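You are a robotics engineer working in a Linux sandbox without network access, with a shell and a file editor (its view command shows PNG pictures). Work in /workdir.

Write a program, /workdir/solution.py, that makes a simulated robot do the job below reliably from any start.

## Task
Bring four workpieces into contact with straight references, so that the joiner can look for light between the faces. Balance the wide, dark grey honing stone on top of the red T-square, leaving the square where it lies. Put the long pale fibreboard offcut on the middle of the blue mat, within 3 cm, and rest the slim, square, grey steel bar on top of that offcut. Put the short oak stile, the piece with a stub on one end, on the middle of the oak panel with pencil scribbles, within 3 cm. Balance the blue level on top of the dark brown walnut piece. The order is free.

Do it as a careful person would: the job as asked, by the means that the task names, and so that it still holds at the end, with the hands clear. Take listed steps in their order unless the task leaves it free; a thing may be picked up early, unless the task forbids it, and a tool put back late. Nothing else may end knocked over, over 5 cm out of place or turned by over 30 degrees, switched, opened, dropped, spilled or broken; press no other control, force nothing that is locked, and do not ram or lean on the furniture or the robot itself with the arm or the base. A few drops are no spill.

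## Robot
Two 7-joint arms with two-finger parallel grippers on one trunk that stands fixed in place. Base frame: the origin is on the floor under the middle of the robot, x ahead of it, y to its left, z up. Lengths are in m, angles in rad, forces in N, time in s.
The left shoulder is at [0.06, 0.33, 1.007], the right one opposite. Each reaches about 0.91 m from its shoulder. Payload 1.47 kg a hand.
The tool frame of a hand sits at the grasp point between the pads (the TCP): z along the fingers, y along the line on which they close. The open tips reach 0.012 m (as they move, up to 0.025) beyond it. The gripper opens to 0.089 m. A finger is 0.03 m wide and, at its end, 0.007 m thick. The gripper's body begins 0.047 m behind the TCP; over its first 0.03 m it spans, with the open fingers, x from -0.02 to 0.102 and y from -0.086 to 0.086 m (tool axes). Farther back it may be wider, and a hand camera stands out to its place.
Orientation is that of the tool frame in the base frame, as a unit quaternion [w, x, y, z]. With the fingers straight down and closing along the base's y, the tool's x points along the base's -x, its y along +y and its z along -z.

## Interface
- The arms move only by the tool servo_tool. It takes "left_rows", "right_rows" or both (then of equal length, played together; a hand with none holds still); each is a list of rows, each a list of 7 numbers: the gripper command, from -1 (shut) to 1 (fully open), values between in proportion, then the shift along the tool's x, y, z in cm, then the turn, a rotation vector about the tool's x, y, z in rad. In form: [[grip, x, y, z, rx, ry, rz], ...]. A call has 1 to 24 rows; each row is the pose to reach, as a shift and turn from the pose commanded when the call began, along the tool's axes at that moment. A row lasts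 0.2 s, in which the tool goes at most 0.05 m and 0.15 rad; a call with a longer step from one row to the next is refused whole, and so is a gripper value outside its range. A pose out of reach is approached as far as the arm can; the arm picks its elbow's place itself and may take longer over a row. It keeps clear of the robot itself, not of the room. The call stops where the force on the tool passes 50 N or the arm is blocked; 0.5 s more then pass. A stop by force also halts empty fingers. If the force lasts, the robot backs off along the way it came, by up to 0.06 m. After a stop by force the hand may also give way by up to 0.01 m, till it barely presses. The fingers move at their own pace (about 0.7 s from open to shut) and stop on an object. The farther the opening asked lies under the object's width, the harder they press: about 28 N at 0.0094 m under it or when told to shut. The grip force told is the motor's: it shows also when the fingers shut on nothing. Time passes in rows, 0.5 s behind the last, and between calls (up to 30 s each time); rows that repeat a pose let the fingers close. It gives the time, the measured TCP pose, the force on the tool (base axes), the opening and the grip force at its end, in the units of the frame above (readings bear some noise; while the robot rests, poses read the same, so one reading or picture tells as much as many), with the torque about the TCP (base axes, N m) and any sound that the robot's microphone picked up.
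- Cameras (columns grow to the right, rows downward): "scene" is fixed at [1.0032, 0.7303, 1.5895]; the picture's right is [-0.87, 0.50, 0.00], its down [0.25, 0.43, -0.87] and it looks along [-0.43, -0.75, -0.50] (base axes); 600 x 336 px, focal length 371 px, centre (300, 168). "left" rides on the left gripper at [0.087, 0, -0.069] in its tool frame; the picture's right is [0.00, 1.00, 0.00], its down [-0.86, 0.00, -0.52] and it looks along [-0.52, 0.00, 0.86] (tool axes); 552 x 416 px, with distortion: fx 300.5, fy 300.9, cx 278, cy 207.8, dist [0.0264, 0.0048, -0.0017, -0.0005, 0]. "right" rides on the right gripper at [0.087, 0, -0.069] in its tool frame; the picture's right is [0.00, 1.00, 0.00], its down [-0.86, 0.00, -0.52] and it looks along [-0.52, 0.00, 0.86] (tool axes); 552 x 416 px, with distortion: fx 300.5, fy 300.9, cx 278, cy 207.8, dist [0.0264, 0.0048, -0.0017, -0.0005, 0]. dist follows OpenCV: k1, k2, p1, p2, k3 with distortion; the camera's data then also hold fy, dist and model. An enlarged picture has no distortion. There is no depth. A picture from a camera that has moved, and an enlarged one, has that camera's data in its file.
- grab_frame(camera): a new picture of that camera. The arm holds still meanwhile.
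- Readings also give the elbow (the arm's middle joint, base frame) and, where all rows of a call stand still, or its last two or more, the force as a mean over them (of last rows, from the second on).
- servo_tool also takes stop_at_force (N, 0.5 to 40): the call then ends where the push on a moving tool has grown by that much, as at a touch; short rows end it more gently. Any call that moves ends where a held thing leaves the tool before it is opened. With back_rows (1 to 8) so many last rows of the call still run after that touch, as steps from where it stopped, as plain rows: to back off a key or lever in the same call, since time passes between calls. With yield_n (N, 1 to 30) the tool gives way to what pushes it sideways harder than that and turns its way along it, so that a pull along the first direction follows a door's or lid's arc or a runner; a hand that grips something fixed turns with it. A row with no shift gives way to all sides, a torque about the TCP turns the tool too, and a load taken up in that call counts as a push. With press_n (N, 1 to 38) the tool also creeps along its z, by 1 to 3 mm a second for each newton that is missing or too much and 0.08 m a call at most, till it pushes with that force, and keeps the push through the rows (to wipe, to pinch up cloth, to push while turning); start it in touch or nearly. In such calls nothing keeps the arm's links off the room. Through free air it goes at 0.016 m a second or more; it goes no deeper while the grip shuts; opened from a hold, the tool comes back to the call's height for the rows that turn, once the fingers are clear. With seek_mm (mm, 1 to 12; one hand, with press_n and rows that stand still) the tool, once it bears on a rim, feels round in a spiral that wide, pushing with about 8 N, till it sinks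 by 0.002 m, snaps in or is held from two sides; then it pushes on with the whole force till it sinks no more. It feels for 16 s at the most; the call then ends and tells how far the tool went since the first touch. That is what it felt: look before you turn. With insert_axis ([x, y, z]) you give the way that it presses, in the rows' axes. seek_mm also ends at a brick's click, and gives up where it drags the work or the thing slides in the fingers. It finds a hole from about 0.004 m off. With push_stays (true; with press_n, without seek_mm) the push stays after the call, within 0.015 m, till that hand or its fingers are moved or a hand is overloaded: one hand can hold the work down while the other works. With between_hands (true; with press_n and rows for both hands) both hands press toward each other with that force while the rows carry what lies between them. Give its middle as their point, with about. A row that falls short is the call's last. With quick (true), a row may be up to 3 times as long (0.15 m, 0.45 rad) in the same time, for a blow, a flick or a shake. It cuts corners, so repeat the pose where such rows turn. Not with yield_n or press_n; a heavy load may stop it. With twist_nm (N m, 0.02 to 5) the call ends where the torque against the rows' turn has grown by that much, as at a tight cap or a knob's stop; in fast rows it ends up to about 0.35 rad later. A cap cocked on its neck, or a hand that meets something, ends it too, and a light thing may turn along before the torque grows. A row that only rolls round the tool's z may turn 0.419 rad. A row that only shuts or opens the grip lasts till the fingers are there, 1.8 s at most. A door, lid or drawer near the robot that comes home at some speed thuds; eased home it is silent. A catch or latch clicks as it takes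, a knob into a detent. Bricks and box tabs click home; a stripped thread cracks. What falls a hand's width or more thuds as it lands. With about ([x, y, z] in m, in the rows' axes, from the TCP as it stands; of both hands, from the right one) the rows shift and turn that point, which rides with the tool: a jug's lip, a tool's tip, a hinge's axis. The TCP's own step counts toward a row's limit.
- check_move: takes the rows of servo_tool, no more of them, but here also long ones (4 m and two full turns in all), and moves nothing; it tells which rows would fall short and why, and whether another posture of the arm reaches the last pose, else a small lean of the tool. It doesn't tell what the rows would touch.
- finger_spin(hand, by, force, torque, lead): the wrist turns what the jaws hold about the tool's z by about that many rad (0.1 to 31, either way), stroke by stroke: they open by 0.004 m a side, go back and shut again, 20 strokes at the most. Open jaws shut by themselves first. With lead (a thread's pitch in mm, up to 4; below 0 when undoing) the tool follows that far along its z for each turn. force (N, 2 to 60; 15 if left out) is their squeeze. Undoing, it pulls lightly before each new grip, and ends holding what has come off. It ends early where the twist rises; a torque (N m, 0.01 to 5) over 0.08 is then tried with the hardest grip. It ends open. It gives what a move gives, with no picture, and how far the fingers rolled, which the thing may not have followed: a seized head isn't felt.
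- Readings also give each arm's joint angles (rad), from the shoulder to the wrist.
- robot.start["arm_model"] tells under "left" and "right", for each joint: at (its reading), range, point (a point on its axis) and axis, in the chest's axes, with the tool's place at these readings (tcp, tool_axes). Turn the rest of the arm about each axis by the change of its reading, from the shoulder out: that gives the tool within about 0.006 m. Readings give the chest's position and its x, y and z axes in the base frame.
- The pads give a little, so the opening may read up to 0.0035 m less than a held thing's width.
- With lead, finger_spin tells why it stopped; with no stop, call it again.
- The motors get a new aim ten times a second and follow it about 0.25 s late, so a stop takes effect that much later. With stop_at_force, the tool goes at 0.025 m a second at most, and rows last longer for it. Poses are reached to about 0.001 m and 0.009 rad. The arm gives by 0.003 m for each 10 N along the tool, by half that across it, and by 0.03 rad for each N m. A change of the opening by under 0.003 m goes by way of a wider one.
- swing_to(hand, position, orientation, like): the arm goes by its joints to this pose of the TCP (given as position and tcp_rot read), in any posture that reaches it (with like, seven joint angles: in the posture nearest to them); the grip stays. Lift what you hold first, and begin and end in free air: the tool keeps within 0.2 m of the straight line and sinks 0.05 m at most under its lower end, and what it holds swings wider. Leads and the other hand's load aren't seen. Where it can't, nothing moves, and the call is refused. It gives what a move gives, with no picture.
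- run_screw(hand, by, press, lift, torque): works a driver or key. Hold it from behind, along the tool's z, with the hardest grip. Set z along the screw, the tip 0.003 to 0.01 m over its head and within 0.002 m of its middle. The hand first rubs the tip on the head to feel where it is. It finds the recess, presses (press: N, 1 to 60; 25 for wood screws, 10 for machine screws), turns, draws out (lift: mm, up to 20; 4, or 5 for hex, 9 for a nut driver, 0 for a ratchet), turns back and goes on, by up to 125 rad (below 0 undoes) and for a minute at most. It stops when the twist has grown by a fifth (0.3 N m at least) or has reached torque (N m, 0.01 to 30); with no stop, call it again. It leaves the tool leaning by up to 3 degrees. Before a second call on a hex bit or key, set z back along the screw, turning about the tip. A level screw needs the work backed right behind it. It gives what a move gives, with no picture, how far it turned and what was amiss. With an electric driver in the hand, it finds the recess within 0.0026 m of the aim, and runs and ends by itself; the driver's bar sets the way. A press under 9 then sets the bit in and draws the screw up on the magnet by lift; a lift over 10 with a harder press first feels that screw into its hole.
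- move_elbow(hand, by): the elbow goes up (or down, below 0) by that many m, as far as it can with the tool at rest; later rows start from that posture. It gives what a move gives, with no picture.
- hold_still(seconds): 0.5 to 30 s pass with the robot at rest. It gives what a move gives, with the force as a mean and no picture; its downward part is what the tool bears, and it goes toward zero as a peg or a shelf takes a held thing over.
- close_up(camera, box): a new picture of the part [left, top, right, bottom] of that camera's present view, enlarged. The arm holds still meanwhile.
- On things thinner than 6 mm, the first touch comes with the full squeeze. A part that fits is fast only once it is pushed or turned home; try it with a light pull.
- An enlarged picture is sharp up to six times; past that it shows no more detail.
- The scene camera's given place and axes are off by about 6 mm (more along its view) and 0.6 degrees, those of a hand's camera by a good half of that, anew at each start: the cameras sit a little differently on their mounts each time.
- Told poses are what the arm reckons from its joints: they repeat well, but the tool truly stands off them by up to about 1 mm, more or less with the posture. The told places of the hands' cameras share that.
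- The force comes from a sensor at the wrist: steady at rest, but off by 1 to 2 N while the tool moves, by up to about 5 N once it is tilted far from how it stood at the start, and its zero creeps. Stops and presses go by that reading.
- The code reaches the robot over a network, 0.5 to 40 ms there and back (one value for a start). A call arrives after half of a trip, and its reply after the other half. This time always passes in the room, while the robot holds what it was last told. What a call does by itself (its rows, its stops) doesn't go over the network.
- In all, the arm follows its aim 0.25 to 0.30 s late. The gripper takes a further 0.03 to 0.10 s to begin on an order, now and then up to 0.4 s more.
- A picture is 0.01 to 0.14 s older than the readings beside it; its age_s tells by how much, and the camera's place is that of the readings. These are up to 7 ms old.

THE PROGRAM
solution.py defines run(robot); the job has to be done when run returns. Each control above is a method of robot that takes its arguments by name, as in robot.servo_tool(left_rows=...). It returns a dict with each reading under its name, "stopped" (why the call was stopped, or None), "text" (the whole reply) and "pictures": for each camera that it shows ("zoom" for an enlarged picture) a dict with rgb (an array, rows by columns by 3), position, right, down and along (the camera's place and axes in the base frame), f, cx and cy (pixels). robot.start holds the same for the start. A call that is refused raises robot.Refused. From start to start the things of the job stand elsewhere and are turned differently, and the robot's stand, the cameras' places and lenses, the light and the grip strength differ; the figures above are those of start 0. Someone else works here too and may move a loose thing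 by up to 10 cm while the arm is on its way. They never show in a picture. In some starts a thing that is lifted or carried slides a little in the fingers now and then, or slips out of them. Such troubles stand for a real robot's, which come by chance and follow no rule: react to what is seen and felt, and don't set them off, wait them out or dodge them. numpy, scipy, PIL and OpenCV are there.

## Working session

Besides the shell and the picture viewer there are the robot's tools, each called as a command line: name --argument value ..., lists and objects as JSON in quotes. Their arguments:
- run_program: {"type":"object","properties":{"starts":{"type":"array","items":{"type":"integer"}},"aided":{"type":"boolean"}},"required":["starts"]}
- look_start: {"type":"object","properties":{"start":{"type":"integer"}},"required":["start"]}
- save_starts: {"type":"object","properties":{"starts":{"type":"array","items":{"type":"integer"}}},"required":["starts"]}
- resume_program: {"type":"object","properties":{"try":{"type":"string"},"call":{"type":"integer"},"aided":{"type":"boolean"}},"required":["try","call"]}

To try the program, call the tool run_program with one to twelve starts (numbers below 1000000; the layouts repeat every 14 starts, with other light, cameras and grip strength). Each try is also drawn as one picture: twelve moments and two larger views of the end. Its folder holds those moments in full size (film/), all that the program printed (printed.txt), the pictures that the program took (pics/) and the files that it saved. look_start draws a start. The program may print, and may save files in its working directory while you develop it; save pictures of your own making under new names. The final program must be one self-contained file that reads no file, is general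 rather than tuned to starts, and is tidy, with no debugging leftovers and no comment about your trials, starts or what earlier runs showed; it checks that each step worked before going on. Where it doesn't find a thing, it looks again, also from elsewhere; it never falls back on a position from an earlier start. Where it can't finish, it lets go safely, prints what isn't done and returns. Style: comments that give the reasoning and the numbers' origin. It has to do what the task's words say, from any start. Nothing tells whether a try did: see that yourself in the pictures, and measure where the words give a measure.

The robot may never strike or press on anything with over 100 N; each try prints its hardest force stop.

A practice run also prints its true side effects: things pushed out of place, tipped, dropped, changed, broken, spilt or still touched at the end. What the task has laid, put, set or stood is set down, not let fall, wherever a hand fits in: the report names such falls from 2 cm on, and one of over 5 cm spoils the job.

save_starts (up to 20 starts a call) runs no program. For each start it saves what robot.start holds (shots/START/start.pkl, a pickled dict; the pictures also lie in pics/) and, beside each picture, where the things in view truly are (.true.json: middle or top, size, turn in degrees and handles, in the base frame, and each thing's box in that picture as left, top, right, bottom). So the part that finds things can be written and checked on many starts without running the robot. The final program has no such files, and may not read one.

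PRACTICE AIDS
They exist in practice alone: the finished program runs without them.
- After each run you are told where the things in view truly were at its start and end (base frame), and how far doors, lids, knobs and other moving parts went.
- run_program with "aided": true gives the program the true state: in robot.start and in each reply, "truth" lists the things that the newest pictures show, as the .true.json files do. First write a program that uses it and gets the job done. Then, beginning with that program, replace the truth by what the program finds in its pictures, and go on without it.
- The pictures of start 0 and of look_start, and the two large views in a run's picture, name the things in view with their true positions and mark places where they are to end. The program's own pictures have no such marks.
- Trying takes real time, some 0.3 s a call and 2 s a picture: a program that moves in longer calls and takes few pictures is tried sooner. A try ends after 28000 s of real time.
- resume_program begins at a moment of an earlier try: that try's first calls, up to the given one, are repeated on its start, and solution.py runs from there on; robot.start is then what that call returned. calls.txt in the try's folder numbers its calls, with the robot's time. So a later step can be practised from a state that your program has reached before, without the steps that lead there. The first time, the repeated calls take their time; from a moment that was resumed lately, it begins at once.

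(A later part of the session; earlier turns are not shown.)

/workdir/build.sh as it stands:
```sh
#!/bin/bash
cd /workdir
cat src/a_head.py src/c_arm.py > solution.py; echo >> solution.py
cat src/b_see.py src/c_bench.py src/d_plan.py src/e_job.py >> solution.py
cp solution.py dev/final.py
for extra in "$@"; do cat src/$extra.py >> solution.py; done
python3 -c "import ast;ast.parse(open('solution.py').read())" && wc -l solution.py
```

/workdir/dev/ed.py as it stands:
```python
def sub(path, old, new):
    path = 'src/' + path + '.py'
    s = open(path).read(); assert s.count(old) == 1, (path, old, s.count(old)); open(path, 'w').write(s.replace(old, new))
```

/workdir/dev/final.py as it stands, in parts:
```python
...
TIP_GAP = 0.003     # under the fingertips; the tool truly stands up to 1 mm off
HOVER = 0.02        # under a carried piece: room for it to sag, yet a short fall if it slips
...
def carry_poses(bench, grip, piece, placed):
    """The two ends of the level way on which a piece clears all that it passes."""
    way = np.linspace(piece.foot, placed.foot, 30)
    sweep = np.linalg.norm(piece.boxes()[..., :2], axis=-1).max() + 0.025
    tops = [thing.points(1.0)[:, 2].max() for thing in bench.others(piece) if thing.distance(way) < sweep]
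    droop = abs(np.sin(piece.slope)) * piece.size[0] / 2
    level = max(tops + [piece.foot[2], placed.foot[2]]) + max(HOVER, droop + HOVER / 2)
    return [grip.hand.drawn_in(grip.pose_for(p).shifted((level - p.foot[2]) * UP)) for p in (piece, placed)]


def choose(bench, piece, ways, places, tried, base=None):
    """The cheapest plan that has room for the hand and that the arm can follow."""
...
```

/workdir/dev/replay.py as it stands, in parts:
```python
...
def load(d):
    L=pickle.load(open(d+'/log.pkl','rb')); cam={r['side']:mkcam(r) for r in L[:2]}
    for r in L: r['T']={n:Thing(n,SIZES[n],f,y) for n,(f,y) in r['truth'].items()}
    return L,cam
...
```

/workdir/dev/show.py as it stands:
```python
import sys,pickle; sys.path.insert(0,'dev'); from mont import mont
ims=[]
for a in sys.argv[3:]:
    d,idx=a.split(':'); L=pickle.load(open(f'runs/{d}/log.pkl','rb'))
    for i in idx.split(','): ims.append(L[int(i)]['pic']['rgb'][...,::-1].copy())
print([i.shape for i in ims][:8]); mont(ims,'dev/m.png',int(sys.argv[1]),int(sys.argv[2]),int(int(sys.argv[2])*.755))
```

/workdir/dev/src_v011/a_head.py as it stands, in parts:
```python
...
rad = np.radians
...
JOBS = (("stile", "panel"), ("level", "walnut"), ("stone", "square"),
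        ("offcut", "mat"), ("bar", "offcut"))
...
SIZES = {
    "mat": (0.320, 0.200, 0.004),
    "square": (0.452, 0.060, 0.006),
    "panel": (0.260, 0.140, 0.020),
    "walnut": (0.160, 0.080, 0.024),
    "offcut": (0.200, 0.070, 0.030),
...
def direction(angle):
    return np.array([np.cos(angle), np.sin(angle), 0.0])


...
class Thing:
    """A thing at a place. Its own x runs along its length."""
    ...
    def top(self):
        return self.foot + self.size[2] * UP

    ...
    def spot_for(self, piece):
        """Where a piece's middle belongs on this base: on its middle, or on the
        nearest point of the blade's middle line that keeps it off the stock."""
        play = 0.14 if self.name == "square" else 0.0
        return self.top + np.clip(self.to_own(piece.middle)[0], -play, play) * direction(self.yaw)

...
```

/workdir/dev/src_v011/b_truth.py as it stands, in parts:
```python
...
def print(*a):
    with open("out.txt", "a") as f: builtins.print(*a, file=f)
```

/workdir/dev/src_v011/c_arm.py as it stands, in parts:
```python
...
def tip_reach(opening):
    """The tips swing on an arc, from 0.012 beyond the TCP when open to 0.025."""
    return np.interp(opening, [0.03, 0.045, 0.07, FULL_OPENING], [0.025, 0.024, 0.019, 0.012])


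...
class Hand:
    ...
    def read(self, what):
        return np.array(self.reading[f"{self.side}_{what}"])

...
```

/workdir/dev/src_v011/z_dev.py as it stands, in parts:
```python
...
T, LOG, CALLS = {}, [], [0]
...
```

run_program --starts '[33,38,39,41,43,44,46]' --aided true

```text
start 33: the program ran to its end; ended at 365 s after 226 calls; force stops 0; side effects: none; picture: runs/012_start33/film.png
truly, at the start (base frame, m): honing stone middle [0.552, 0.119, 1.05], turned -1.0 degrees; long t-square middle [0.745, -0.04, 1.044], turned -90.0 degrees; fibreboard offcut middle [0.598, 0.468, 1.055], turned -90.0 degrees; top side of the mat top [0.79, 0.4, 1.044], turned -90.0 degrees; steel parallel block middle [0.615, -0.02, 1.051], turned -90.0 degrees; tenoned oak stile middle [0.572, -0.12, 1.055], turned -90.0 degrees; pencilled oak panel middle [0.986, -0.098, 1.05], turned -45.0 degrees; pocket level middle [0.63, -0.22, 1.051], turned -90.0 degrees; walnut sample block middle [0.702, -0.356, 1.052], turned -96.0 degrees
truly, at the end (base frame, m): honing stone middle [0.778, -0.055, 1.056], turned -30.0 degrees; long t-square middle [0.745, -0.04, 1.044], turned -90.0 degrees; fibreboard offcut middle [0.787, 0.398, 1.059], turned -165.0 degrees; top side of the mat top [0.79, 0.4, 1.044], turned -90.0 degrees; steel parallel block middle [0.786, 0.399, 1.085], turned -76.0 degrees; tenoned oak stile middle [0.984, -0.098, 1.075], turned -77.0 degrees; pencilled oak panel middle [0.986, -0.098, 1.05], turned -45.0 degrees; pocket level middle [0.701, -0.359, 1.075], turned -96.0 degrees; walnut sample block middle [0.702, -0.356, 1.052], turned -96.0 degrees
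Setback with the stile: the stile is not where it was seen
All pieces lie on their references.

start 38: the program ran to its end; ended at 400 s after 243 calls; force stops 0; side effects: none; picture: runs/012_start38/film.png
truly, at the start (base frame, m): honing stone middle [0.52, -0.03, 1.05], turned -149.0 degrees; long t-square middle [0.695, -0.19, 1.044], turned -90.0 degrees; fibreboard offcut middle [0.578, 0.292, 1.055], turned -90.0 degrees; top side of the mat top [0.74, 0.25, 1.044], turned -90.0 degrees; steel parallel block middle [0.565, -0.17, 1.051], turned -90.0 degrees; tenoned oak stile middle [0.522, -0.27, 1.055], turned -90.0 degrees; pencilled oak panel middle [0.956, -0.322, 1.05], turned -120.0 degrees; pocket level middle [0.58, -0.37, 1.051], turned -90.0 degrees; walnut sample block middle [0.611, -0.531, 1.052], turned -120.0 degrees; non-slip mat middle [0.74, 0.25, 1.042], turned -90.0 degrees
truly, at the end (base frame, m): honing stone middle [0.726, -0.192, 1.056], turned 149.0 degrees; long t-square middle [0.695, -0.19, 1.044], turned -90.0 degrees; fibreboard offcut middle [0.741, 0.25, 1.059], turned -45.0 degrees; top side of the mat top [0.74, 0.25, 1.044], turned -90.0 degrees; steel parallel block middle [0.743, 0.251, 1.085], turned 46.0 degrees; tenoned oak stile middle [0.96, -0.326, 1.08], turned 1.0 degrees; pencilled oak panel middle [0.956, -0.322, 1.05], turned -120.0 degrees; pocket level middle [0.61, -0.534, 1.075], turned 60.0 degrees; walnut sample block middle [0.611, -0.533, 1.052], turned -119.0 degrees
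All pieces lie on their references.

start 39: the program ran to its end; ended at 382 s after 235 calls; force stops 0; side effects: grip mat was pushed out of place; picture: runs/012_start39/film.png
truly, at the start (base frame, m): honing stone middle [0.519, 0.114, 1.05], turned 164.0 degrees; long t-square middle [0.695, -0.09, 1.044], turned -90.0 degrees; fibreboard offcut middle [0.591, 0.297, 1.055], turned -90.0 degrees; top side of the mat top [0.74, 0.35, 1.044], turned -90.0 degrees; steel parallel block middle [0.565, -0.07, 1.051], turned -90.0 degrees; tenoned oak stile middle [0.522, -0.17, 1.055], turned -90.0 degrees; pencilled oak panel middle [0.938, -0.308, 1.05], turned -161.0 degrees; pocket level middle [0.58, -0.27, 1.051], turned -90.0 degrees; walnut sample block middle [0.631, -0.43, 1.052], turned 68.0 degrees
truly, at the end (base frame, m): honing stone middle [0.73, -0.088, 1.056], turned 165.0 degrees; long t-square middle [0.695, -0.09, 1.044], turned -90.0 degrees; fibreboard offcut middle [0.87, 0.454, 1.059], turned 5.0 degrees; steel parallel block middle [0.869, 0.453, 1.085], turned -85.0 degrees; tenoned oak stile middle [0.943, -0.309, 1.08], turned 3.0 degrees; pencilled oak panel middle [0.938, -0.308, 1.05], turned -161.0 degrees; pocket level middle [0.633, -0.433, 1.075], turned -112.0 degrees; walnut sample block middle [0.631, -0.43, 1.052], turned 68.0 degrees
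Setback with the stone: stopped in row 9 (right hand): the held thing left the t
Setback with the stone: stopped in row 11 (right hand): the held thing left the 
Setback with the bar: stopped in row 5 (left hand): the held thing left the tool
All pieces lie on their references.

start 41: the program ran to its end; ended at 307 s after 193 calls; force stops 0; side effects: none; picture: runs/012_start41/film.png
truly, at the start (base frame, m): honing stone middle [0.514, -0.038, 1.05], turned -106.0 degrees; long t-square middle [0.695, -0.19, 1.044], turned -90.0 degrees; fibreboard offcut middle [0.602, 0.183, 1.055], turned -90.0 degrees; top side of the mat top [0.74, 0.25, 1.044], turned -90.0 degrees; steel parallel block middle [0.565, -0.17, 1.051], turned -90.0 degrees; tenoned oak stile middle [0.522, -0.27, 1.055], turned -90.0 degrees; pencilled oak panel middle [0.946, -0.201, 1.05], turned 160.0 degrees; pocket level middle [0.58, -0.37, 1.051], turned -90.0 degrees; walnut sample block middle [0.52, -0.512, 1.052], turned -148.0 degrees; non-slip mat middle [0.74, 0.25, 1.042], turned -90.0 degrees
truly, at the end (base frame, m): honing stone middle [0.727, -0.201, 1.056], turned -60.0 degrees; long t-square middle [0.695, -0.19, 1.044], turned -90.0 degrees; fibreboard offcut middle [0.734, 0.24, 1.059], turned -30.0 degrees; top side of the mat top [0.74, 0.25, 1.044], turned -90.0 degrees; steel parallel block middle [0.735, 0.24, 1.085], turned -120.0 degrees; tenoned oak stile middle [0.945, -0.201, 1.075], turned -82.0 degrees; pencilled oak panel middle [0.946, -0.201, 1.05], turned 160.0 degrees; pocket level middle [0.516, -0.502, 1.075], turned -148.0 degrees; walnut sample block middle [0.52, -0.512, 1.052], turned -148.0 degrees
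All pieces lie on their references.

start 43: the program ran to its end; ended at 430 s after 271 calls; force stops 0; side effects: none; picture: runs/012_start43/film.png
truly, at the start (base frame, m): honing stone middle [0.499, -0.052, 1.05], turned 154.0 degrees; long t-square middle [0.695, -0.19, 1.044], turned -90.0 degrees; fibreboard offcut middle [0.513, 0.311, 1.055], turned -90.0 degrees; top side of the mat top [0.74, 0.25, 1.044], turned -90.0 degrees; steel parallel block middle [0.565, -0.17, 1.051], turned -90.0 degrees; tenoned oak stile middle [0.522, -0.27, 1.055], turned -90.0 degrees; pencilled oak panel middle [0.92, -0.275, 1.05], turned 71.0 degrees; pocket level middle [0.58, -0.37, 1.051], turned -90.0 degrees; walnut sample block middle [0.563, -0.506, 1.052], turned -94.0 degrees
truly, at the end (base frame, m): honing stone middle [0.729, -0.194, 1.056], turned 150.0 degrees; long t-square middle [0.695, -0.19, 1.044], turned -90.0 degrees; fibreboard offcut middle [0.743, 0.253, 1.059], turned -45.0 degrees; top side of the mat top [0.74, 0.25, 1.044], turned -90.0 degrees; steel parallel block middle [0.745, 0.255, 1.085], turned -134.0 degrees; tenoned oak stile middle [0.924, -0.275, 1.075], turned -86.0 degrees; pencilled oak panel middle [0.92, -0.275, 1.05], turned 71.0 degrees; pocket level middle [0.561, -0.506, 1.075], turned 87.0 degrees; walnut sample block middle [0.563, -0.506, 1.052], turned -94.0 degrees
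Setback with the stile: stopped in row 1 (right hand): the held thing left the t
Setback with the stone: stopped in row 6 (right hand): the held thing left the t
Setback with the stone: stopped in row 4 (right hand): the held thing left the t
Setback with the bar: stopped in row 5 (left hand): the held thing left the tool
All pieces lie on their references.

start 44: the program ran to its end; ended at 437 s after 263 calls; force stops 0; side effects: none; picture: runs/012_start44/film.png
truly, at the start (base frame, m): honing stone middle [0.54, -0.05, 1.05], turned 20.0 degrees; long t-square middle [0.695, -0.19, 1.044], turned -90.0 degrees; fibreboard offcut middle [0.536, 0.147, 1.055], turned -90.0 degrees; top side of the mat top [0.74, 0.25, 1.044], turned -90.0 degrees; steel parallel block middle [0.565, -0.17, 1.051], turned -90.0 degrees; tenoned oak stile middle [0.522, -0.27, 1.055], turned -90.0 degrees; pencilled oak panel middle [0.933, -0.224, 1.05], turned 56.0 degrees; pocket level middle [0.58, -0.37, 1.051], turned -90.0 degrees; walnut sample block middle [0.716, -0.538, 1.052], turned -105.0 degrees; non-slip mat middle [0.74, 0.25, 1.042], turned -90.0 degrees
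truly, at the end (base frame, m): honing stone middle [0.725, -0.199, 1.056], turned -30.0 degrees; long t-square middle [0.695, -0.19, 1.044], turned -90.0 degrees; fibreboard offcut middle [0.741, 0.253, 1.059], turned -15.0 degrees; top side of the mat top [0.74, 0.25, 1.044], turned -90.0 degrees; steel parallel block middle [0.738, 0.252, 1.085], turned -105.0 degrees; tenoned oak stile middle [0.933, -0.229, 1.075], turned -83.0 degrees; pencilled oak panel middle [0.933, -0.224, 1.05], turned 56.0 degrees; pocket level middle [0.717, -0.54, 1.078], turned -59.0 degrees; walnut sample block middle [0.716, -0.538, 1.052], turned -105.0 degrees
All pieces lie on their references.

start 46: the program ran to its end; ended at 409 s after 251 calls; force stops 0; side effects: none; picture: runs/012_start46/film.png
truly, at the start (base frame, m): honing stone middle [0.511, 0.009, 1.05], turned 29.0 degrees; long t-square middle [0.695, -0.19, 1.044], turned -90.0 degrees; fibreboard offcut middle [0.58, 0.265, 1.055], turned -90.0 degrees; top side of the mat top [0.74, 0.25, 1.044], turned -90.0 degrees; steel parallel block middle [0.565, -0.17, 1.051], turned -90.0 degrees; tenoned oak stile middle [0.522, -0.27, 1.055], turned -90.0 degrees; pencilled oak panel middle [0.958, -0.294, 1.05], turned 98.0 degrees; pocket level middle [0.58, -0.37, 1.051], turned -90.0 degrees; walnut sample block middle [0.58, -0.48, 1.052], turned -90.0 degrees
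truly, at the end (base frame, m): honing stone middle [0.725, -0.197, 1.056], turned -29.0 degrees; long t-square middle [0.695, -0.19, 1.044], turned -90.0 degrees; fibreboard offcut middle [0.737, 0.25, 1.059], turned -30.0 degrees; top side of the mat top [0.74, 0.25, 1.044], turned -90.0 degrees; steel parallel block middle [0.737, 0.249, 1.085], turned -121.0 degrees; tenoned oak stile middle [0.96, -0.298, 1.075], turned -88.0 degrees; pencilled oak panel middle [0.958, -0.294, 1.05], turned 98.0 degrees; pocket level middle [0.582, -0.481, 1.078], turned 1.0 degrees; walnut sample block middle [0.58, -0.481, 1.052], turned -90.0 degrees
Setback with the stone: stopped in row 11 (right hand): the held thing left the 
Setback with the level: stopped in row 6 (right hand): the held thing left the t
Setback with the bar: stopped in row 6 (left hand): the held thing left the tool
All pieces lie on their references.
```

```bash
cd /workdir && for s in 39 38 41 44 46; do echo == $s; awk '/PLAN call.* bar/{f=1} f' runs/012_start$s/out.txt | grep -E "PLAN call|PRINT|find (mat|offcut|bar)" | cut -c1-135 | awk -v s=$s 's==39 || /PLAN/'; done
```

```text
== 39
PLAN call 171 bar -> offcut left lean 50 back 0.000 raised 0.000 open 0.056 pick 0 place 5 [0. 0. 0.]
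PRINT Setback with the bar: DEV 0.086
  find mat v58 l [0.875 0.456 2.201] sc 0.56 col 0.58 edge 0.82 seen 0.86 slope 0.00 w 0.200 err [-2.  2.  0.] 0.1
  find offcut v58 l [ 0.868  0.457 -3.028] sc 0.82 col 0.92 edge 0.76 seen 1.00 slope 0.00 w 0.070 err [-2.  3.  0.] 1.5
  find bar v58 l [0.824 0.394 0.027] sc 0.80 col 0.90 edge 0.76 seen 1.00 slope 0.00 w 0.024 err [2. 5. 0.] 0.5
PLAN call 187 bar -> None left lean 40 back 0.075 raised 0.012 open 0.038 pick 2 place 2 [0.868 0.353 1.044]
  find mat v63 l [0.872 0.455 2.201] sc 0.50 col 0.48 edge 0.81 seen 0.83 slope 0.00 w 0.200 err [-3. -1.  0.] 0.1
  find offcut v63 l [ 0.864  0.457 -3.048] sc 0.78 col 0.91 edge 0.74 seen 1.00 slope 0.00 w 0.070 err [-6.  4.  0.] 0.4
  find bar v63 l [0.862 0.355 0.04 ] sc 0.70 col 0.89 edge 0.67 seen 1.00 slope 0.00 w 0.024 err [-3.  5.  0.] 0.3
PLAN call 203 bar -> offcut left lean 50 back 0.000 raised 0.000 open 0.056 pick 2 place 5 [0. 0. 0.]
PRINT Setback with the bar: stopped in row 5 (left hand): the held thing left the tool; the commanded pose is now the measured one
  find mat v68 l [0.868 0.452 2.201] sc 0.56 col 0.58 edge 0.83 seen 0.84 slope 0.00 w 0.200 err [-3. -6.  0.] 0.1
  find offcut v68 l [ 0.864  0.456 -3.048] sc 0.77 col 0.91 edge 0.72 seen 1.00 slope 0.00 w 0.070 err [-6.  3.  0.] 0.4
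  find bar v68 l [0.863 0.358 0.053] sc 0.74 col 0.91 edge 0.69 seen 1.00 slope 0.00 w 0.024 err [-2.  5.  0.] 0.1
PLAN call 217 bar -> offcut left lean 50 back 0.000 raised 0.000 open 0.056 pick 3 place 5 [0. 0. 0.]
  find mat v74 l [0.874 0.456 2.206] sc 0.60 col 0.63 edge 0.82 seen 0.87 slope 0.00 w 0.200 err [-3.  1.  0.] 0.4
  find offcut v74 l [ 0.864  0.457 -3.048] sc 0.63 col 0.88 edge 0.72 seen 0.95 slope 0.00 w 0.070 err [-6.  3.  0.] 0.4
  find bar v74 l [0.868 0.456 0.107] sc 0.70 col 0.81 edge 0.72 seen 1.00 slope 0.00 w 0.024 err [-1.  3.  0.] 1.1
PRINT All pieces lie on their references.
== 38
PLAN call 137 bar -> offcut left lean 40 back 0.000 raised 0.000 open 0.056 pick -0 place -16 [0. 0. 0.]
PLAN call 153 offcut -> None left lean 0 back 0.100 raised 0.000 open 0.084 pick -15 place -15 [0.715 0.304 1.044]
PLAN call 169 offcut -> None left lean 30 back 0.000 raised 0.000 open 0.089 pick -16 place -90 [0.54 0.28 1.04]
PLAN call 187 bar -> None left lean 20 back 0.000 raised 0.000 open 0.056 pick -13 place 0 [0.54 0.12 1.04]
PLAN call 204 offcut -> mat left lean 40 back 0.000 raised 0.000 open 0.089 pick -90 place -45 [0. 0. 0.]
PLAN call 224 bar -> offcut left lean 30 back 0.000 raised 0.000 open 0.056 pick 1 place -44 [0. 0. 0.]
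== 41
PLAN call 159 bar -> offcut left lean 40 back 0.000 raised 0.000 open 0.056 pick 0 place -30 [0. 0. 0.]
PLAN call 175 bar -> offcut left lean 30 back 0.000 raised 0.000 open 0.038 pick -24 place -30 [0. 0. 0.]
== 44
PLAN call 120 bar -> offcut left lean 40 back 0.000 raised 0.000 open 0.056 pick 1 place -15 [0. 0. 0.]
PLAN call 136 level -> None right lean 0 back 0.050 raised 0.000 open 0.036 pick -9 place -9 [ 0.584 -0.439  1.04 ]
PLAN call 152 level -> walnut right lean 30 back 0.000 raised 0.000 open 0.054 pick -9 place -15 [0. 0. 0.]
PLAN call 171 offcut -> None left lean 40 back -0.100 raised 0.000 open 0.084 pick -15 place -15 [0.735 0.317 1.044]
PLAN call 188 offcut -> None left lean 30 back 0.000 raised 0.000 open 0.089 pick -16 place -90 [0.54 0.28 1.04]
PLAN call 206 bar -> None left lean 20 back 0.000 raised 0.000 open 0.056 pick -18 place -90 [0.54 0.04 1.04]
PLAN call 224 offcut -> mat left lean 20 back 0.000 raised 0.000 open 0.089 pick -91 place -15 [0. 0. 0.]
PLAN call 244 bar -> offcut left lean 30 back 0.000 raised 0.000 open 0.056 pick -92 place -15 [0. 0. 0.]
== 46
PLAN call 118 bar -> offcut left lean 40 back 0.000 raised 0.000 open 0.056 pick 1 place -31 [0. 0. 0.]
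PLAN call 134 level -> None right lean 10 back -0.100 raised 0.000 open 0.042 pick -1 place -1 [ 0.581 -0.358  1.04 ]
PLAN call 152 level -> walnut right lean 20 back 0.000 raised 0.000 open 0.054 pick 2 place 0 [0. 0. 0.]
PLAN call 167 bar -> None left lean 10 back 0.037 raised 0.000 open 0.038 pick -28 place -28 [0.701 0.153 1.044]
PLAN call 183 bar -> offcut left lean 30 back 0.000 raised 0.000 open 0.056 pick -29 place -31 [0. 0. 0.]
PLAN call 198 bar -> offcut left lean 20 back 0.000 raised 0.000 open 0.038 pick -31 place -31 [0. 0. 0.]
PLAN call 217 level -> None right lean 30 back -0.100 raised 0.000 open 0.036 pick 0 place 0 [ 0.589 -0.362  1.04 ]
PLAN call 233 level -> walnut right lean 40 back 0.000 raised 0.000 open 0.054 pick 0 place 0 [0. 0. 0.]
```

View /workdir/runs/012_start39/film.png

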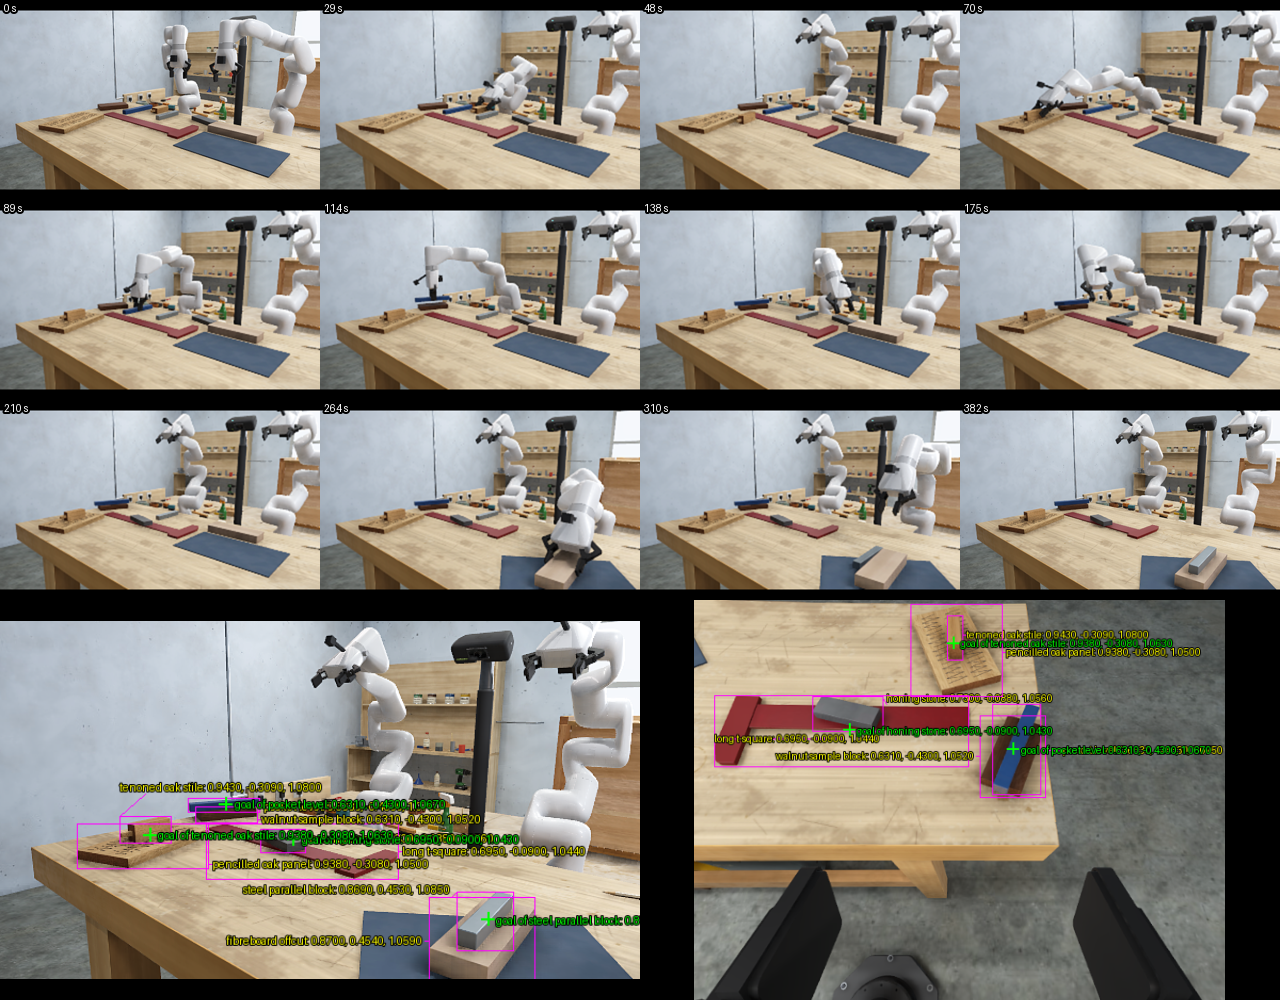

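```bash
cd /workdir && awk '/PLAN call.* offcut/{f=1} /PLAN call 171/{f=0} f' runs/012_start39/out.txt | grep -vE "find (square|panel|walnut|stile|level|stone|bar)" | cut -c1-175; grep -B10 -m1 "PLAN call.* offcut" runs/012_start39/out.txt | grep -E "mat|offcut" | cut -c1-170; sed -n 128,152p runs/012_start39/calls.txt | cut -c1-160; ls runs/012_start39/film
```

```text
PLAN call 132 offcut -> mat left lean 20 back 0.000 raised 0.000 open 0.089 pick -89 place -30 [0. 0. 0.]
  sight offcut v44 l [0.592 0.298 1.581] sc 0.67 col 0.94 edge 0.60 seen 1.00 slope 0.00 w 0.070 err [-1.  1.  0.] 0.6 off [-1. -2.  0.] 0.0
  sight offcut v45 l [0.593 0.299 1.588] sc 0.48 col 0.85 edge 0.64 seen 0.71 slope 0.00 w 0.070 err [-2.  2.  0.] 1.0 off [ 1. -2.  0.] 0.4
    feel False [ 0.5  0.1 -0. ] [-0.4 -0.6  0.5] 0.0888
  sight mat v46 l [0.757 0.346 1.538] sc -0.02 col 0.52 edge 0.04 seen 0.14 slope 0.00 w 0.200 err [  20. -155.    0.] -36.9 off [ -5. -23.   0.] -2.2
    feel True [ 0.3 -0.9 12.5] [-1.   0.1  1.3] 0.0699
    feel True [ 0.8 -0.6 20.5] [-0.8 -0.9  1.6] 0.0699
  find mat v47 l [0.866 0.451 2.188] sc 0.67 col 0.71 edge 0.83 seen 0.88 slope 0.00 w 0.200 err [-3. -8.  0.] -0.6
  find offcut v47 l [0.733 0.353 2.604] sc 0.61 col 0.82 edge 0.62 seen 1.00 slope 0.00 w 0.070 err [-5.  1.  0.] 0.2
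PLAN call 152 offcut -> mat left lean 50 back 0.000 raised 0.000 open 0.089 pick -31 place 5 [0. 0. 0.]
  sight offcut v50 l [0.738 0.349 2.61 ] sc 0.70 col 0.89 edge 0.66 seen 1.00 slope 0.00 w 0.070 err [1. 1. 0.] 0.6 off [-6.  1.  0.] 0.4
  sight offcut v51 l [0.738 0.349 2.61 ] sc 0.39 col 0.76 edge 0.67 seen 0.60 slope 0.00 w 0.070 err [1. 1. 0.] 0.6 off [0. 0. 0.] 0.0
    feel False [0.1 0.5 0.6] [-0.4  0.1  0.4] 0.0888
  sight mat v52 l [0.872 0.455 2.204] sc 0.26 col 0.98 edge 0.89 seen 0.27 slope 0.00 w 0.200 err [-4. -1.  0.] 0.3 off [ 0. -7.  0.] 0.9
    feel False [-0.2 -0.8  1.2] [ 0.3  1.  -4.7] 0.0699
    feel True [-0.  -0.1  8.9] [-1.2  0.2 -2. ] 0.0699
  find mat v53 l [0.873 0.457 2.207] sc 0.60 col 0.59 edge 0.84 seen 0.87 slope 0.00 w 0.200 err [-4.  1.  0.] 0.4
  find offcut v53 l [ 0.864  0.456 -3.048] sc 0.77 col 0.90 edge 0.73 seen 1.00 slope 0.00 w 0.070 err [-6.  3.  0.] 0.4
PLAN call 203 bar -> offcut left lean 50 back 0.000 raised 0.000 open 0.056 pick 2 place 5 [0. 0. 0.]
  sight bar v66 l [0.866 0.352 0.048] sc 0.94 col 1.00 edge 0.84 seen 1.00 slope 0.00 w 0.024 err [1. 2. 0.] 0.8 off [ 4. -3.  0.] 0.5
  sight bar v67 l [0.864 0.351 0.038] sc 0.51 col 0.94 edge 0.86 seen 0.55 slope 0.00 w 0.024 err [-1.  1.  0.] 0.2 off [-2. -1.  0.] -0.6
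    feel False [0.9 0.  0.1] [ 0.1  0.9 -0.6] 0.0561
     stopped: stopped in row 5 (left hand): the held thing left the tool; the commanded pose is now the measured one
PRINT Setback with the bar: stopped in row 5 (left hand): the held thing left the tool; the commanded pose is now the measured one
  find mat v68 l [0.868 0.452 2.201] sc 0.56 col 0.58 edge 0.83 seen 0.84 slope 0.00 w 0.200 err [-3. -6.  0.] 0.1
  find offcut v68 l [ 0.864  0.456 -3.048] sc 0.77 col 0.91 edge 0.72 seen 1.00 slope 0.00 w 0.070 err [-6.  3.  0.] 0.4
PLAN call 217 bar -> offcut left lean 50 back 0.000 raised 0.000 open 0.056 pick 3 place 5 [0. 0. 0.]
  sight bar v71 l [0.866 0.354 0.045] sc 0.94 col 1.00 edge 0.85 seen 1.00 slope 0.00 w 0.024 err [1. 1. 0.] -0.4 off [ 2. -4.  0.] -0.5
  sight bar v72 l [0.865 0.354 0.055] sc 0.54 col 0.95 edge 0.86 seen 0.59 slope 0.00 w 0.024 err [-0.  1.  0.] 0.2 off [-1. -1.  0.] 0.6
    feel False [-0.  -0.6  0.8] [-0.1  1.  -0.6] 0.0561
  sight offcut v73 l [ 0.87   0.453 -3.035] sc 0.30 col 0.76 edge 0.85 seen 0.41 slope 0.00 w 0.070 err [-0. -1.  0.] 1.1 off [-6.  4.  0.] 0.7
    feel False [0.2 0.  0.1] [-0.1  1.  -6.7] 0.0239
    feel True [-0.2  0.4  9.1] [-0.9  1.1 -2.9] 0.0239
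  find mat v74 l [0.874 0.456 2.206] sc 0.60 col 0.63 edge 0.82 seen 0.87 slope 0.00 w 0.200 err [-3.  1.  0.] 0.4
  find offcut v74 l [ 0.864  0.457 -3.048] sc 0.63 col 0.88 edge 0.72 seen 0.95 slope 0.00 w 0.070 err [-6.  3.  0.] 0.4
PRINT All pieces lie on their references.
cpu 63
  find mat v41 l [0.734 0.351 1.577] sc 0.66 col 0.78 edge 0.85 seen 0.78 slope 0.00 w 0.200 err [-1. -6.  0.] 0.3
  find offcut v41 l [0.59  0.299 1.581] sc 0.67 col 0.85 edge 0.66 seen 1.00 slope 0.00 w 0.070 err [-2. -1.  0.] 0.6
PLAN call 132 offcut -> mat left lean 20 back 0.000 raised 0.000 open 0.089 pick -89 place -30 [0. 0. 0.]
128 207.8 s servo_tool
129 207.8 s grab_frame
130 207.8 s grab_frame
131 210.3 s close_up
132 211.5 s check_move
133 215.1 s servo_tool
134 215.1 s grab_frame
135 216.8 s servo_tool
136 216.8 s grab_frame
137 219.5 s servo_tool
138 221.2 s servo_tool
139 223.0 s servo_tool
140 225.6 s servo_tool
141 225.6 s grab_frame
142 226.7 s servo_tool
143 227.7 s servo_tool
144 229.4 s servo_tool
145 230.8 s servo_tool
146 232.4 s servo_tool
147 236.4 s servo_tool
148 242.2 s swing_to
149 242.2 s grab_frame
150 242.2 s grab_frame
151 244.7 s close_up
152 245.8 s check_move
00_0s.png
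01_29s.png
02_48s.png
03_70s.png
04_89s.png
05_114s.png
06_138s.png
07_175s.png
08_210s.png
09_264s.png
10_310s.png
11_382s.png
```

```bash
cd /workdir && python3 dev/show.py 2 552 012_start39:45,46,51,52; python3 - <<'E'
import pickle,numpy as np
np.set_printoptions(precision=4,suppress=True)
L=pickle.load(open('/workdir/runs/012_start39/log.pkl','rb'))
for i in (44,45,46,47,51,52): print(i,L[i]['point'],L[i]['width'],L[i]['truth']['offcut'],L[i]['truth']['mat'])
E
head -c 1500 runs/012_start39/calls.txt | tail -3; ls runs/012_start39/pics | sed -n 1,6p
echo; echo "early touches in all logs:"; for f in runs/0{07,08,09,10,12}*/out.txt; do awk -v f=$f '/PLAN call/{p=$4" "$7" "$9" back "$11} /sight/{n=0} /feel/{n++; if(n==1 && $2=="True"){print f, p, $0; e=1} else if(e){print "        then",$0; e=0}}' $f; done | cut -c1-150
```

```text
[(416, 552, 3), (416, 552, 3), (416, 552, 3), (416, 552, 3)]
44 [0.5905 0.3132 1.1785] 0.0888 (array([0.591, 0.297, 1.04 ]), np.float64(-1.5707963267948966)) (array([0.74, 0.35, 1.04]), np.float64(-1.5707963267948966))
45 [0.5922 0.2987 1.1087] 0.0888 (array([0.591, 0.297, 1.04 ]), np.float64(-1.5707963267948966)) (array([0.74, 0.35, 1.04]), np.float64(-1.5707963267948966))
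46 [0.7331 0.3493 1.0912] 0.0695 (array([0.736, 0.347, 1.04 ]), np.float64(-0.5410520681182422)) (array([0.873, 0.451, 1.04 ]), np.float64(-0.959931088596881))
47 [0.31   0.3297 1.4302] 0.0888 (array([0.737, 0.349, 1.04 ]), np.float64(-0.5410520681182422)) (array([0.874, 0.453, 1.04 ]), np.float64(-0.9424777960769379))
51 [0.7376 0.3491 1.1071] 0.0888 (array([0.737, 0.349, 1.04 ]), np.float64(-0.5410520681182422)) (array([0.874, 0.453, 1.04 ]), np.float64(-0.9424777960769379))
52 [0.8671 0.4511 1.0909] 0.0699 (array([0.867, 0.451, 1.063]), np.float64(0.08726646259971638)) (array([0.875, 0.453, 1.04 ]), np.float64(-0.9424777960769379))
71 112.9 s servo_tool
72 114.5 s servo_tool
73 11000_left.json
000_left.png
000_right.json
000_right.png
000_scene.json
000_scene.png

early touches in all logs:
runs/007_start5/out.txt stone right 40 back 0.000     feel True [-0.4 -0.1  5.3] [-1.2 -0.7 -2.9] 0.0452
        then     feel False [-0.6 -0.1  7.8] [-2.9  0.1  4.6] 0.0448
runs/008_start24/out.txt offcut left 20 back 0.000     feel True [-0.2  0.1 12.2] [ 0.5 -0.4  0.3] 0.0698
        then     feel False [ 0.  -0.2 -0.6] [-0.3 -0.1  0.1] 0.0889
runs/008_start27/out.txt offcut left 20 back 0.000     feel True [-0.3  0.  20.1] [-1.1  0.5  1.6] 0.0699
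        then     feel False [ 0.5  0.6 -0.3] [-0.4 -0.2 -0.3] 0.0887
runs/008_start29/out.txt stile right 60 back 0.010     feel True [-0.1  0.  14.9] [ 1.6 -1.4 -0.7] 0.04
        then     feel False [-0.2  0.3  0.8] [ 0.9 -1.4 -0.8] 0.0719
runs/008_start30/out.txt stile right 60 back 0.010     feel True [-0.1  0.  14.3] [0.6 0.5 0. ] 0.0399
        then     feel False [ 0.4 -0.6 -0.7] [ 0.5  0.3 -0.2] 0.072
runs/008_start30/out.txt stile right 55 back 0.020     feel True [ 0.   0.  14.6] [0.6 0.5 0.3] 0.0399
        then     feel False [0.2 0.4 0. ] [ 0.3  0.4 -0.1] 0.072
runs/008_start30/out.txt offcut left 20 back 0.000     feel True [ 0.   0.  11.2] [-0.1  0.3  0.2] 0.0699
        then     feel False [ 0.4 -0.4  0. ] [-0.6 -0.1  0.3] 0.0888
runs/008_start32/out.txt offcut left 20 back 0.000     feel True [ 0.1  0.1 11.3] [-2.   0.5  1.4] 0.0699
        then     feel False [ 0.1 -0.1  0.7] [-0.3  0.3  0.8] 0.0888
runs/009_start33/out.txt level right 10 back 0.000     feel True [ 0.2 -0.1  9.6] [-0.8  0.2  0.3] 0.0
        then     feel False [ 0.8  0.1 -0.3] [-0.7  0.  -0.1] 0.042
runs/012_start39/out.txt offcut left 20 back 0.000     feel True [ 0.3 -0.9 12.5] [-1.   0.1  1.3] 0.0699
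        then     feel True [ 0.8 -0.6 20.5] [-0.8 -0.9  1.6] 0.0699
runs/012_start41/out.txt stile right 55 back 0.020     feel True [-1.3  0.3 12.7] [-0.3  0.4  0.2] 0.04
        then     feel True [-1.2  0.2 20.7] [-0.3  0.5  0.7] 0.04
```

View /workdir/dev/m.png

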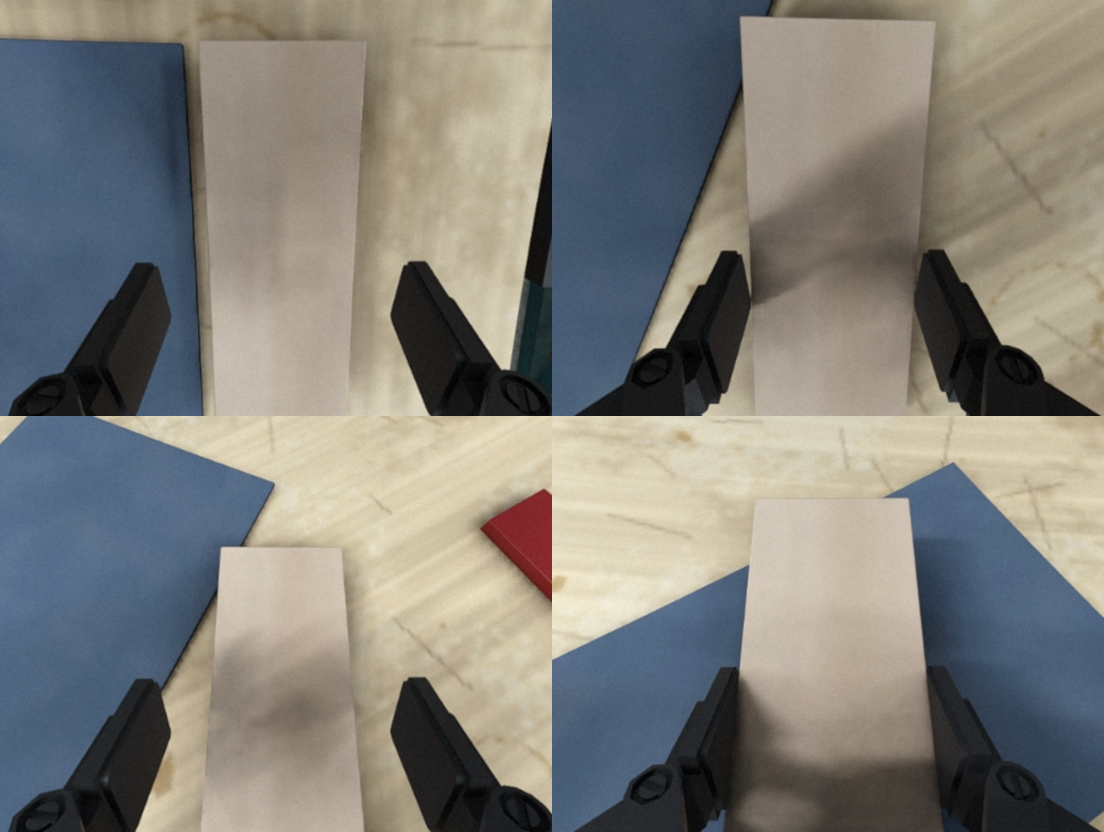

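```bash
cd /workdir && cat > dev/t_slide.py <<'E'
import re,sys,glob,pickle,collections
exec(open('src/a_head.py').read()); exec(open('src/c_arm.py').read())
n=collections.Counter(); slips=collections.defaultdict(list)
for d in sorted(sum((glob.glob(a) for a in sys.argv[1:]),[])):
    L=pickle.load(open(d+'/log.pkl','rb')); lines=open(d+'/out.txt').read().split('\n')
    for k,l in enumerate(lines):
        m=re.match(r'PLAN call (\d+) (\w+) -> (\w+) \w+ lean (\d+) back (\S+) raised (\S+)',l)
        if m: call,name,base,lean,back,raised=m[1],m[2],m[3],rad(int(m[4])),float(m[5]),float(m[6])
        m=re.match(r'PRINT.*row (\d+).*left the tool',l)
        if m: slips[name].append(int(m[1]))
        m=re.match(r'  sight (\w+) v(\d+)',l)
        if m and m[1]==base and abs(L[int(m[2])]['width']-SIZES[name][1])<0.011:
            r=L[int(m[2])]; f,y=r['truth'][name]; h=np.arctan2(r['axes'][0,1],-r['axes'][1,1])
            drop=r['point'][2]-f[2]-(0.003+raised+tip_reach(SIZES[name][1])*np.cos(lean)+0.016*np.sin(lean)); along=(f-r['point'])@direction(h)-back
            n[name]+=1
            feels=[re.sub(r'\s+',' ',x.split(']')[0])[6:] for x in lines[k+1:k+4] if 'feel' in x]
            if abs(drop)>0.003 or abs(along)>0.007: print(d[5:],call,name,'drop %.0f along %.0f'%(1000*drop,1000*along),feels)
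print(n,dict(slips))
E
python3 dev/t_slide.py 'runs/00[789]*' 'runs/010*' 'runs/012*'
```

```text
007_start5 132 bar drop 5 along 1 ['False [ 0.1 -0.3 -0.1', 'True [-0.7 -0.1 12.7', 'False [ 0.5 -0.5 4.5']
009_start34 64 level drop -3 along 1 ['False [0.5 0.4 0.4', 'True [ 0.1 -0.3 6.4']
009_start37 29 stile drop -5 along 2 ['False [-0.3 0.7 0.2', 'True [0.1 0.2 6.9']
009_start37 122 offcut drop 6 along -3 ['False [-0.1 0.3 0.6', 'True [ 0.2 0.7 12.8', 'False [-0.2 0.3 4.8']
010_start36 30 stile drop -14 along 3 ['False [ 0.3 0. -0.2', 'True [ 0.2 -0.6 8.1']
010_start36 100 stone drop -3 along -2 ['False [ 0. -0.4 0. ', 'True [0. 0.3 5.9']
010_start38 38 stile drop -18 along 7 ['False [-0. -0.6 0.2', 'True [-0. -0.4 7.8']
010_start44 81 stone drop -3 along 1 ['False [0.4 0.3 0.5', 'True [-0.5 -0. 9.1']
010_start46 97 stone drop -4 along -2 ['False [ 0.3 -0.4 -0.3', 'True [0.3 0.1 6.8']
012_start38 29 stile drop -4 along 6 ['False [0.1 0. 0.2', 'True [-0.5 0.1 7.9']
012_start39 30 stile drop -5 along 21 ['False [-0. 0. 1.', 'True [-0.4 0. 7.9']
012_start39 132 offcut drop 25 along 4 ['True [ 0.3 -0.9 12.5', 'True [ 0.8 -0.6 20.5']
012_start41 30 stile drop 21 along -18 ['True [-1.3 0.3 12.7', 'True [-1.2 0.2 20.7']
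012_start41 83 level drop -1 along -9 ['False [-0.8 -0. 2.3', 'True [ 0.4 -0.3 5.1']
012_start41 139 offcut drop 4 along 2 ['False [ 0.5 -0.3 -0.5', 'True [ 0.1 -0.1 11.2', 'False [-0.4 -0. 3.1']
012_start43 163 stone drop -3 along -0 ['False [ 0.3 -0.1 0.1', 'True [-0.1 -0.2 6.7']
012_start43 217 offcut drop 6 along -2 ['False [-0.2 -0.6 1.2', 'True [-0.5 -0. 12.5', 'False [-0.4 0.1 4.4']
012_start44 29 stile drop -3 along 1 ['False [-0.4 -0.1 0.6', 'True [0.2 0.9 4.3']
012_start46 30 stile drop -5 along -2 ['False [ 1.3 -0.4 0.7', 'True [ 0.2 -0.1 8.8']
Counter({'offcut': 40, 'stile': 37, 'level': 35, 'stone': 35, 'bar': 28}) {'stile': [8, 5, 4, 8, 1], 'bar': [5, 5, 5, 6], 'level': [1, 1, 6], 'stone': [2, 9, 11, 6, 4, 11]}
```

```bash
cd /workdir && python3 - <<'E'
exec(open('dev/ed.py').read())
sub('d_plan','''    level = max(tops + [piece.foot[2], placed.foot[2]]) + max(HOVER, droop + HOVER / 2)
''','''    level = max(tops + [piece.foot[2], placed.foot[2]]) + max(HOVER, droop + HOVER / 2)
    # Should it slip back on to the bench, the tips have to pass over it by 0.01,
    # or they would drag it along unnoticed and shove its base away.
    level = max(level, piece.top[2] - TIP_GAP + 0.01)
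''')
E
./build.sh z_dev
cat > dev/ends.py <<'E'
# end state from the last logged truth
import sys,glob,pickle
exec(open('src/a_head.py').read())
for d in sorted(sum((glob.glob(a) for a in sys.argv[1:]),[])):
    L=pickle.load(open(d+'/log.pkl','rb')); T,T0=({n:Thing(n,SIZES[n],f,y) for n,(f,y) in r['truth'].items()} for r in (L[-1],L[3]))
    print(d[5:],' '.join('%s %.0f/%.0f'%(n,1000*np.linalg.norm((o:=T[n].middle-T[b].spot_for(T[n]))[:2]),1000*o[2]) for n,b in JOBS),'| moved',{n:round(1000*m) for n in list(SIZES)[:4] if (m:=np.linalg.norm(T[n].foot-T0[n].foot))>0.002})
E
```

```text
1217 solution.py
```

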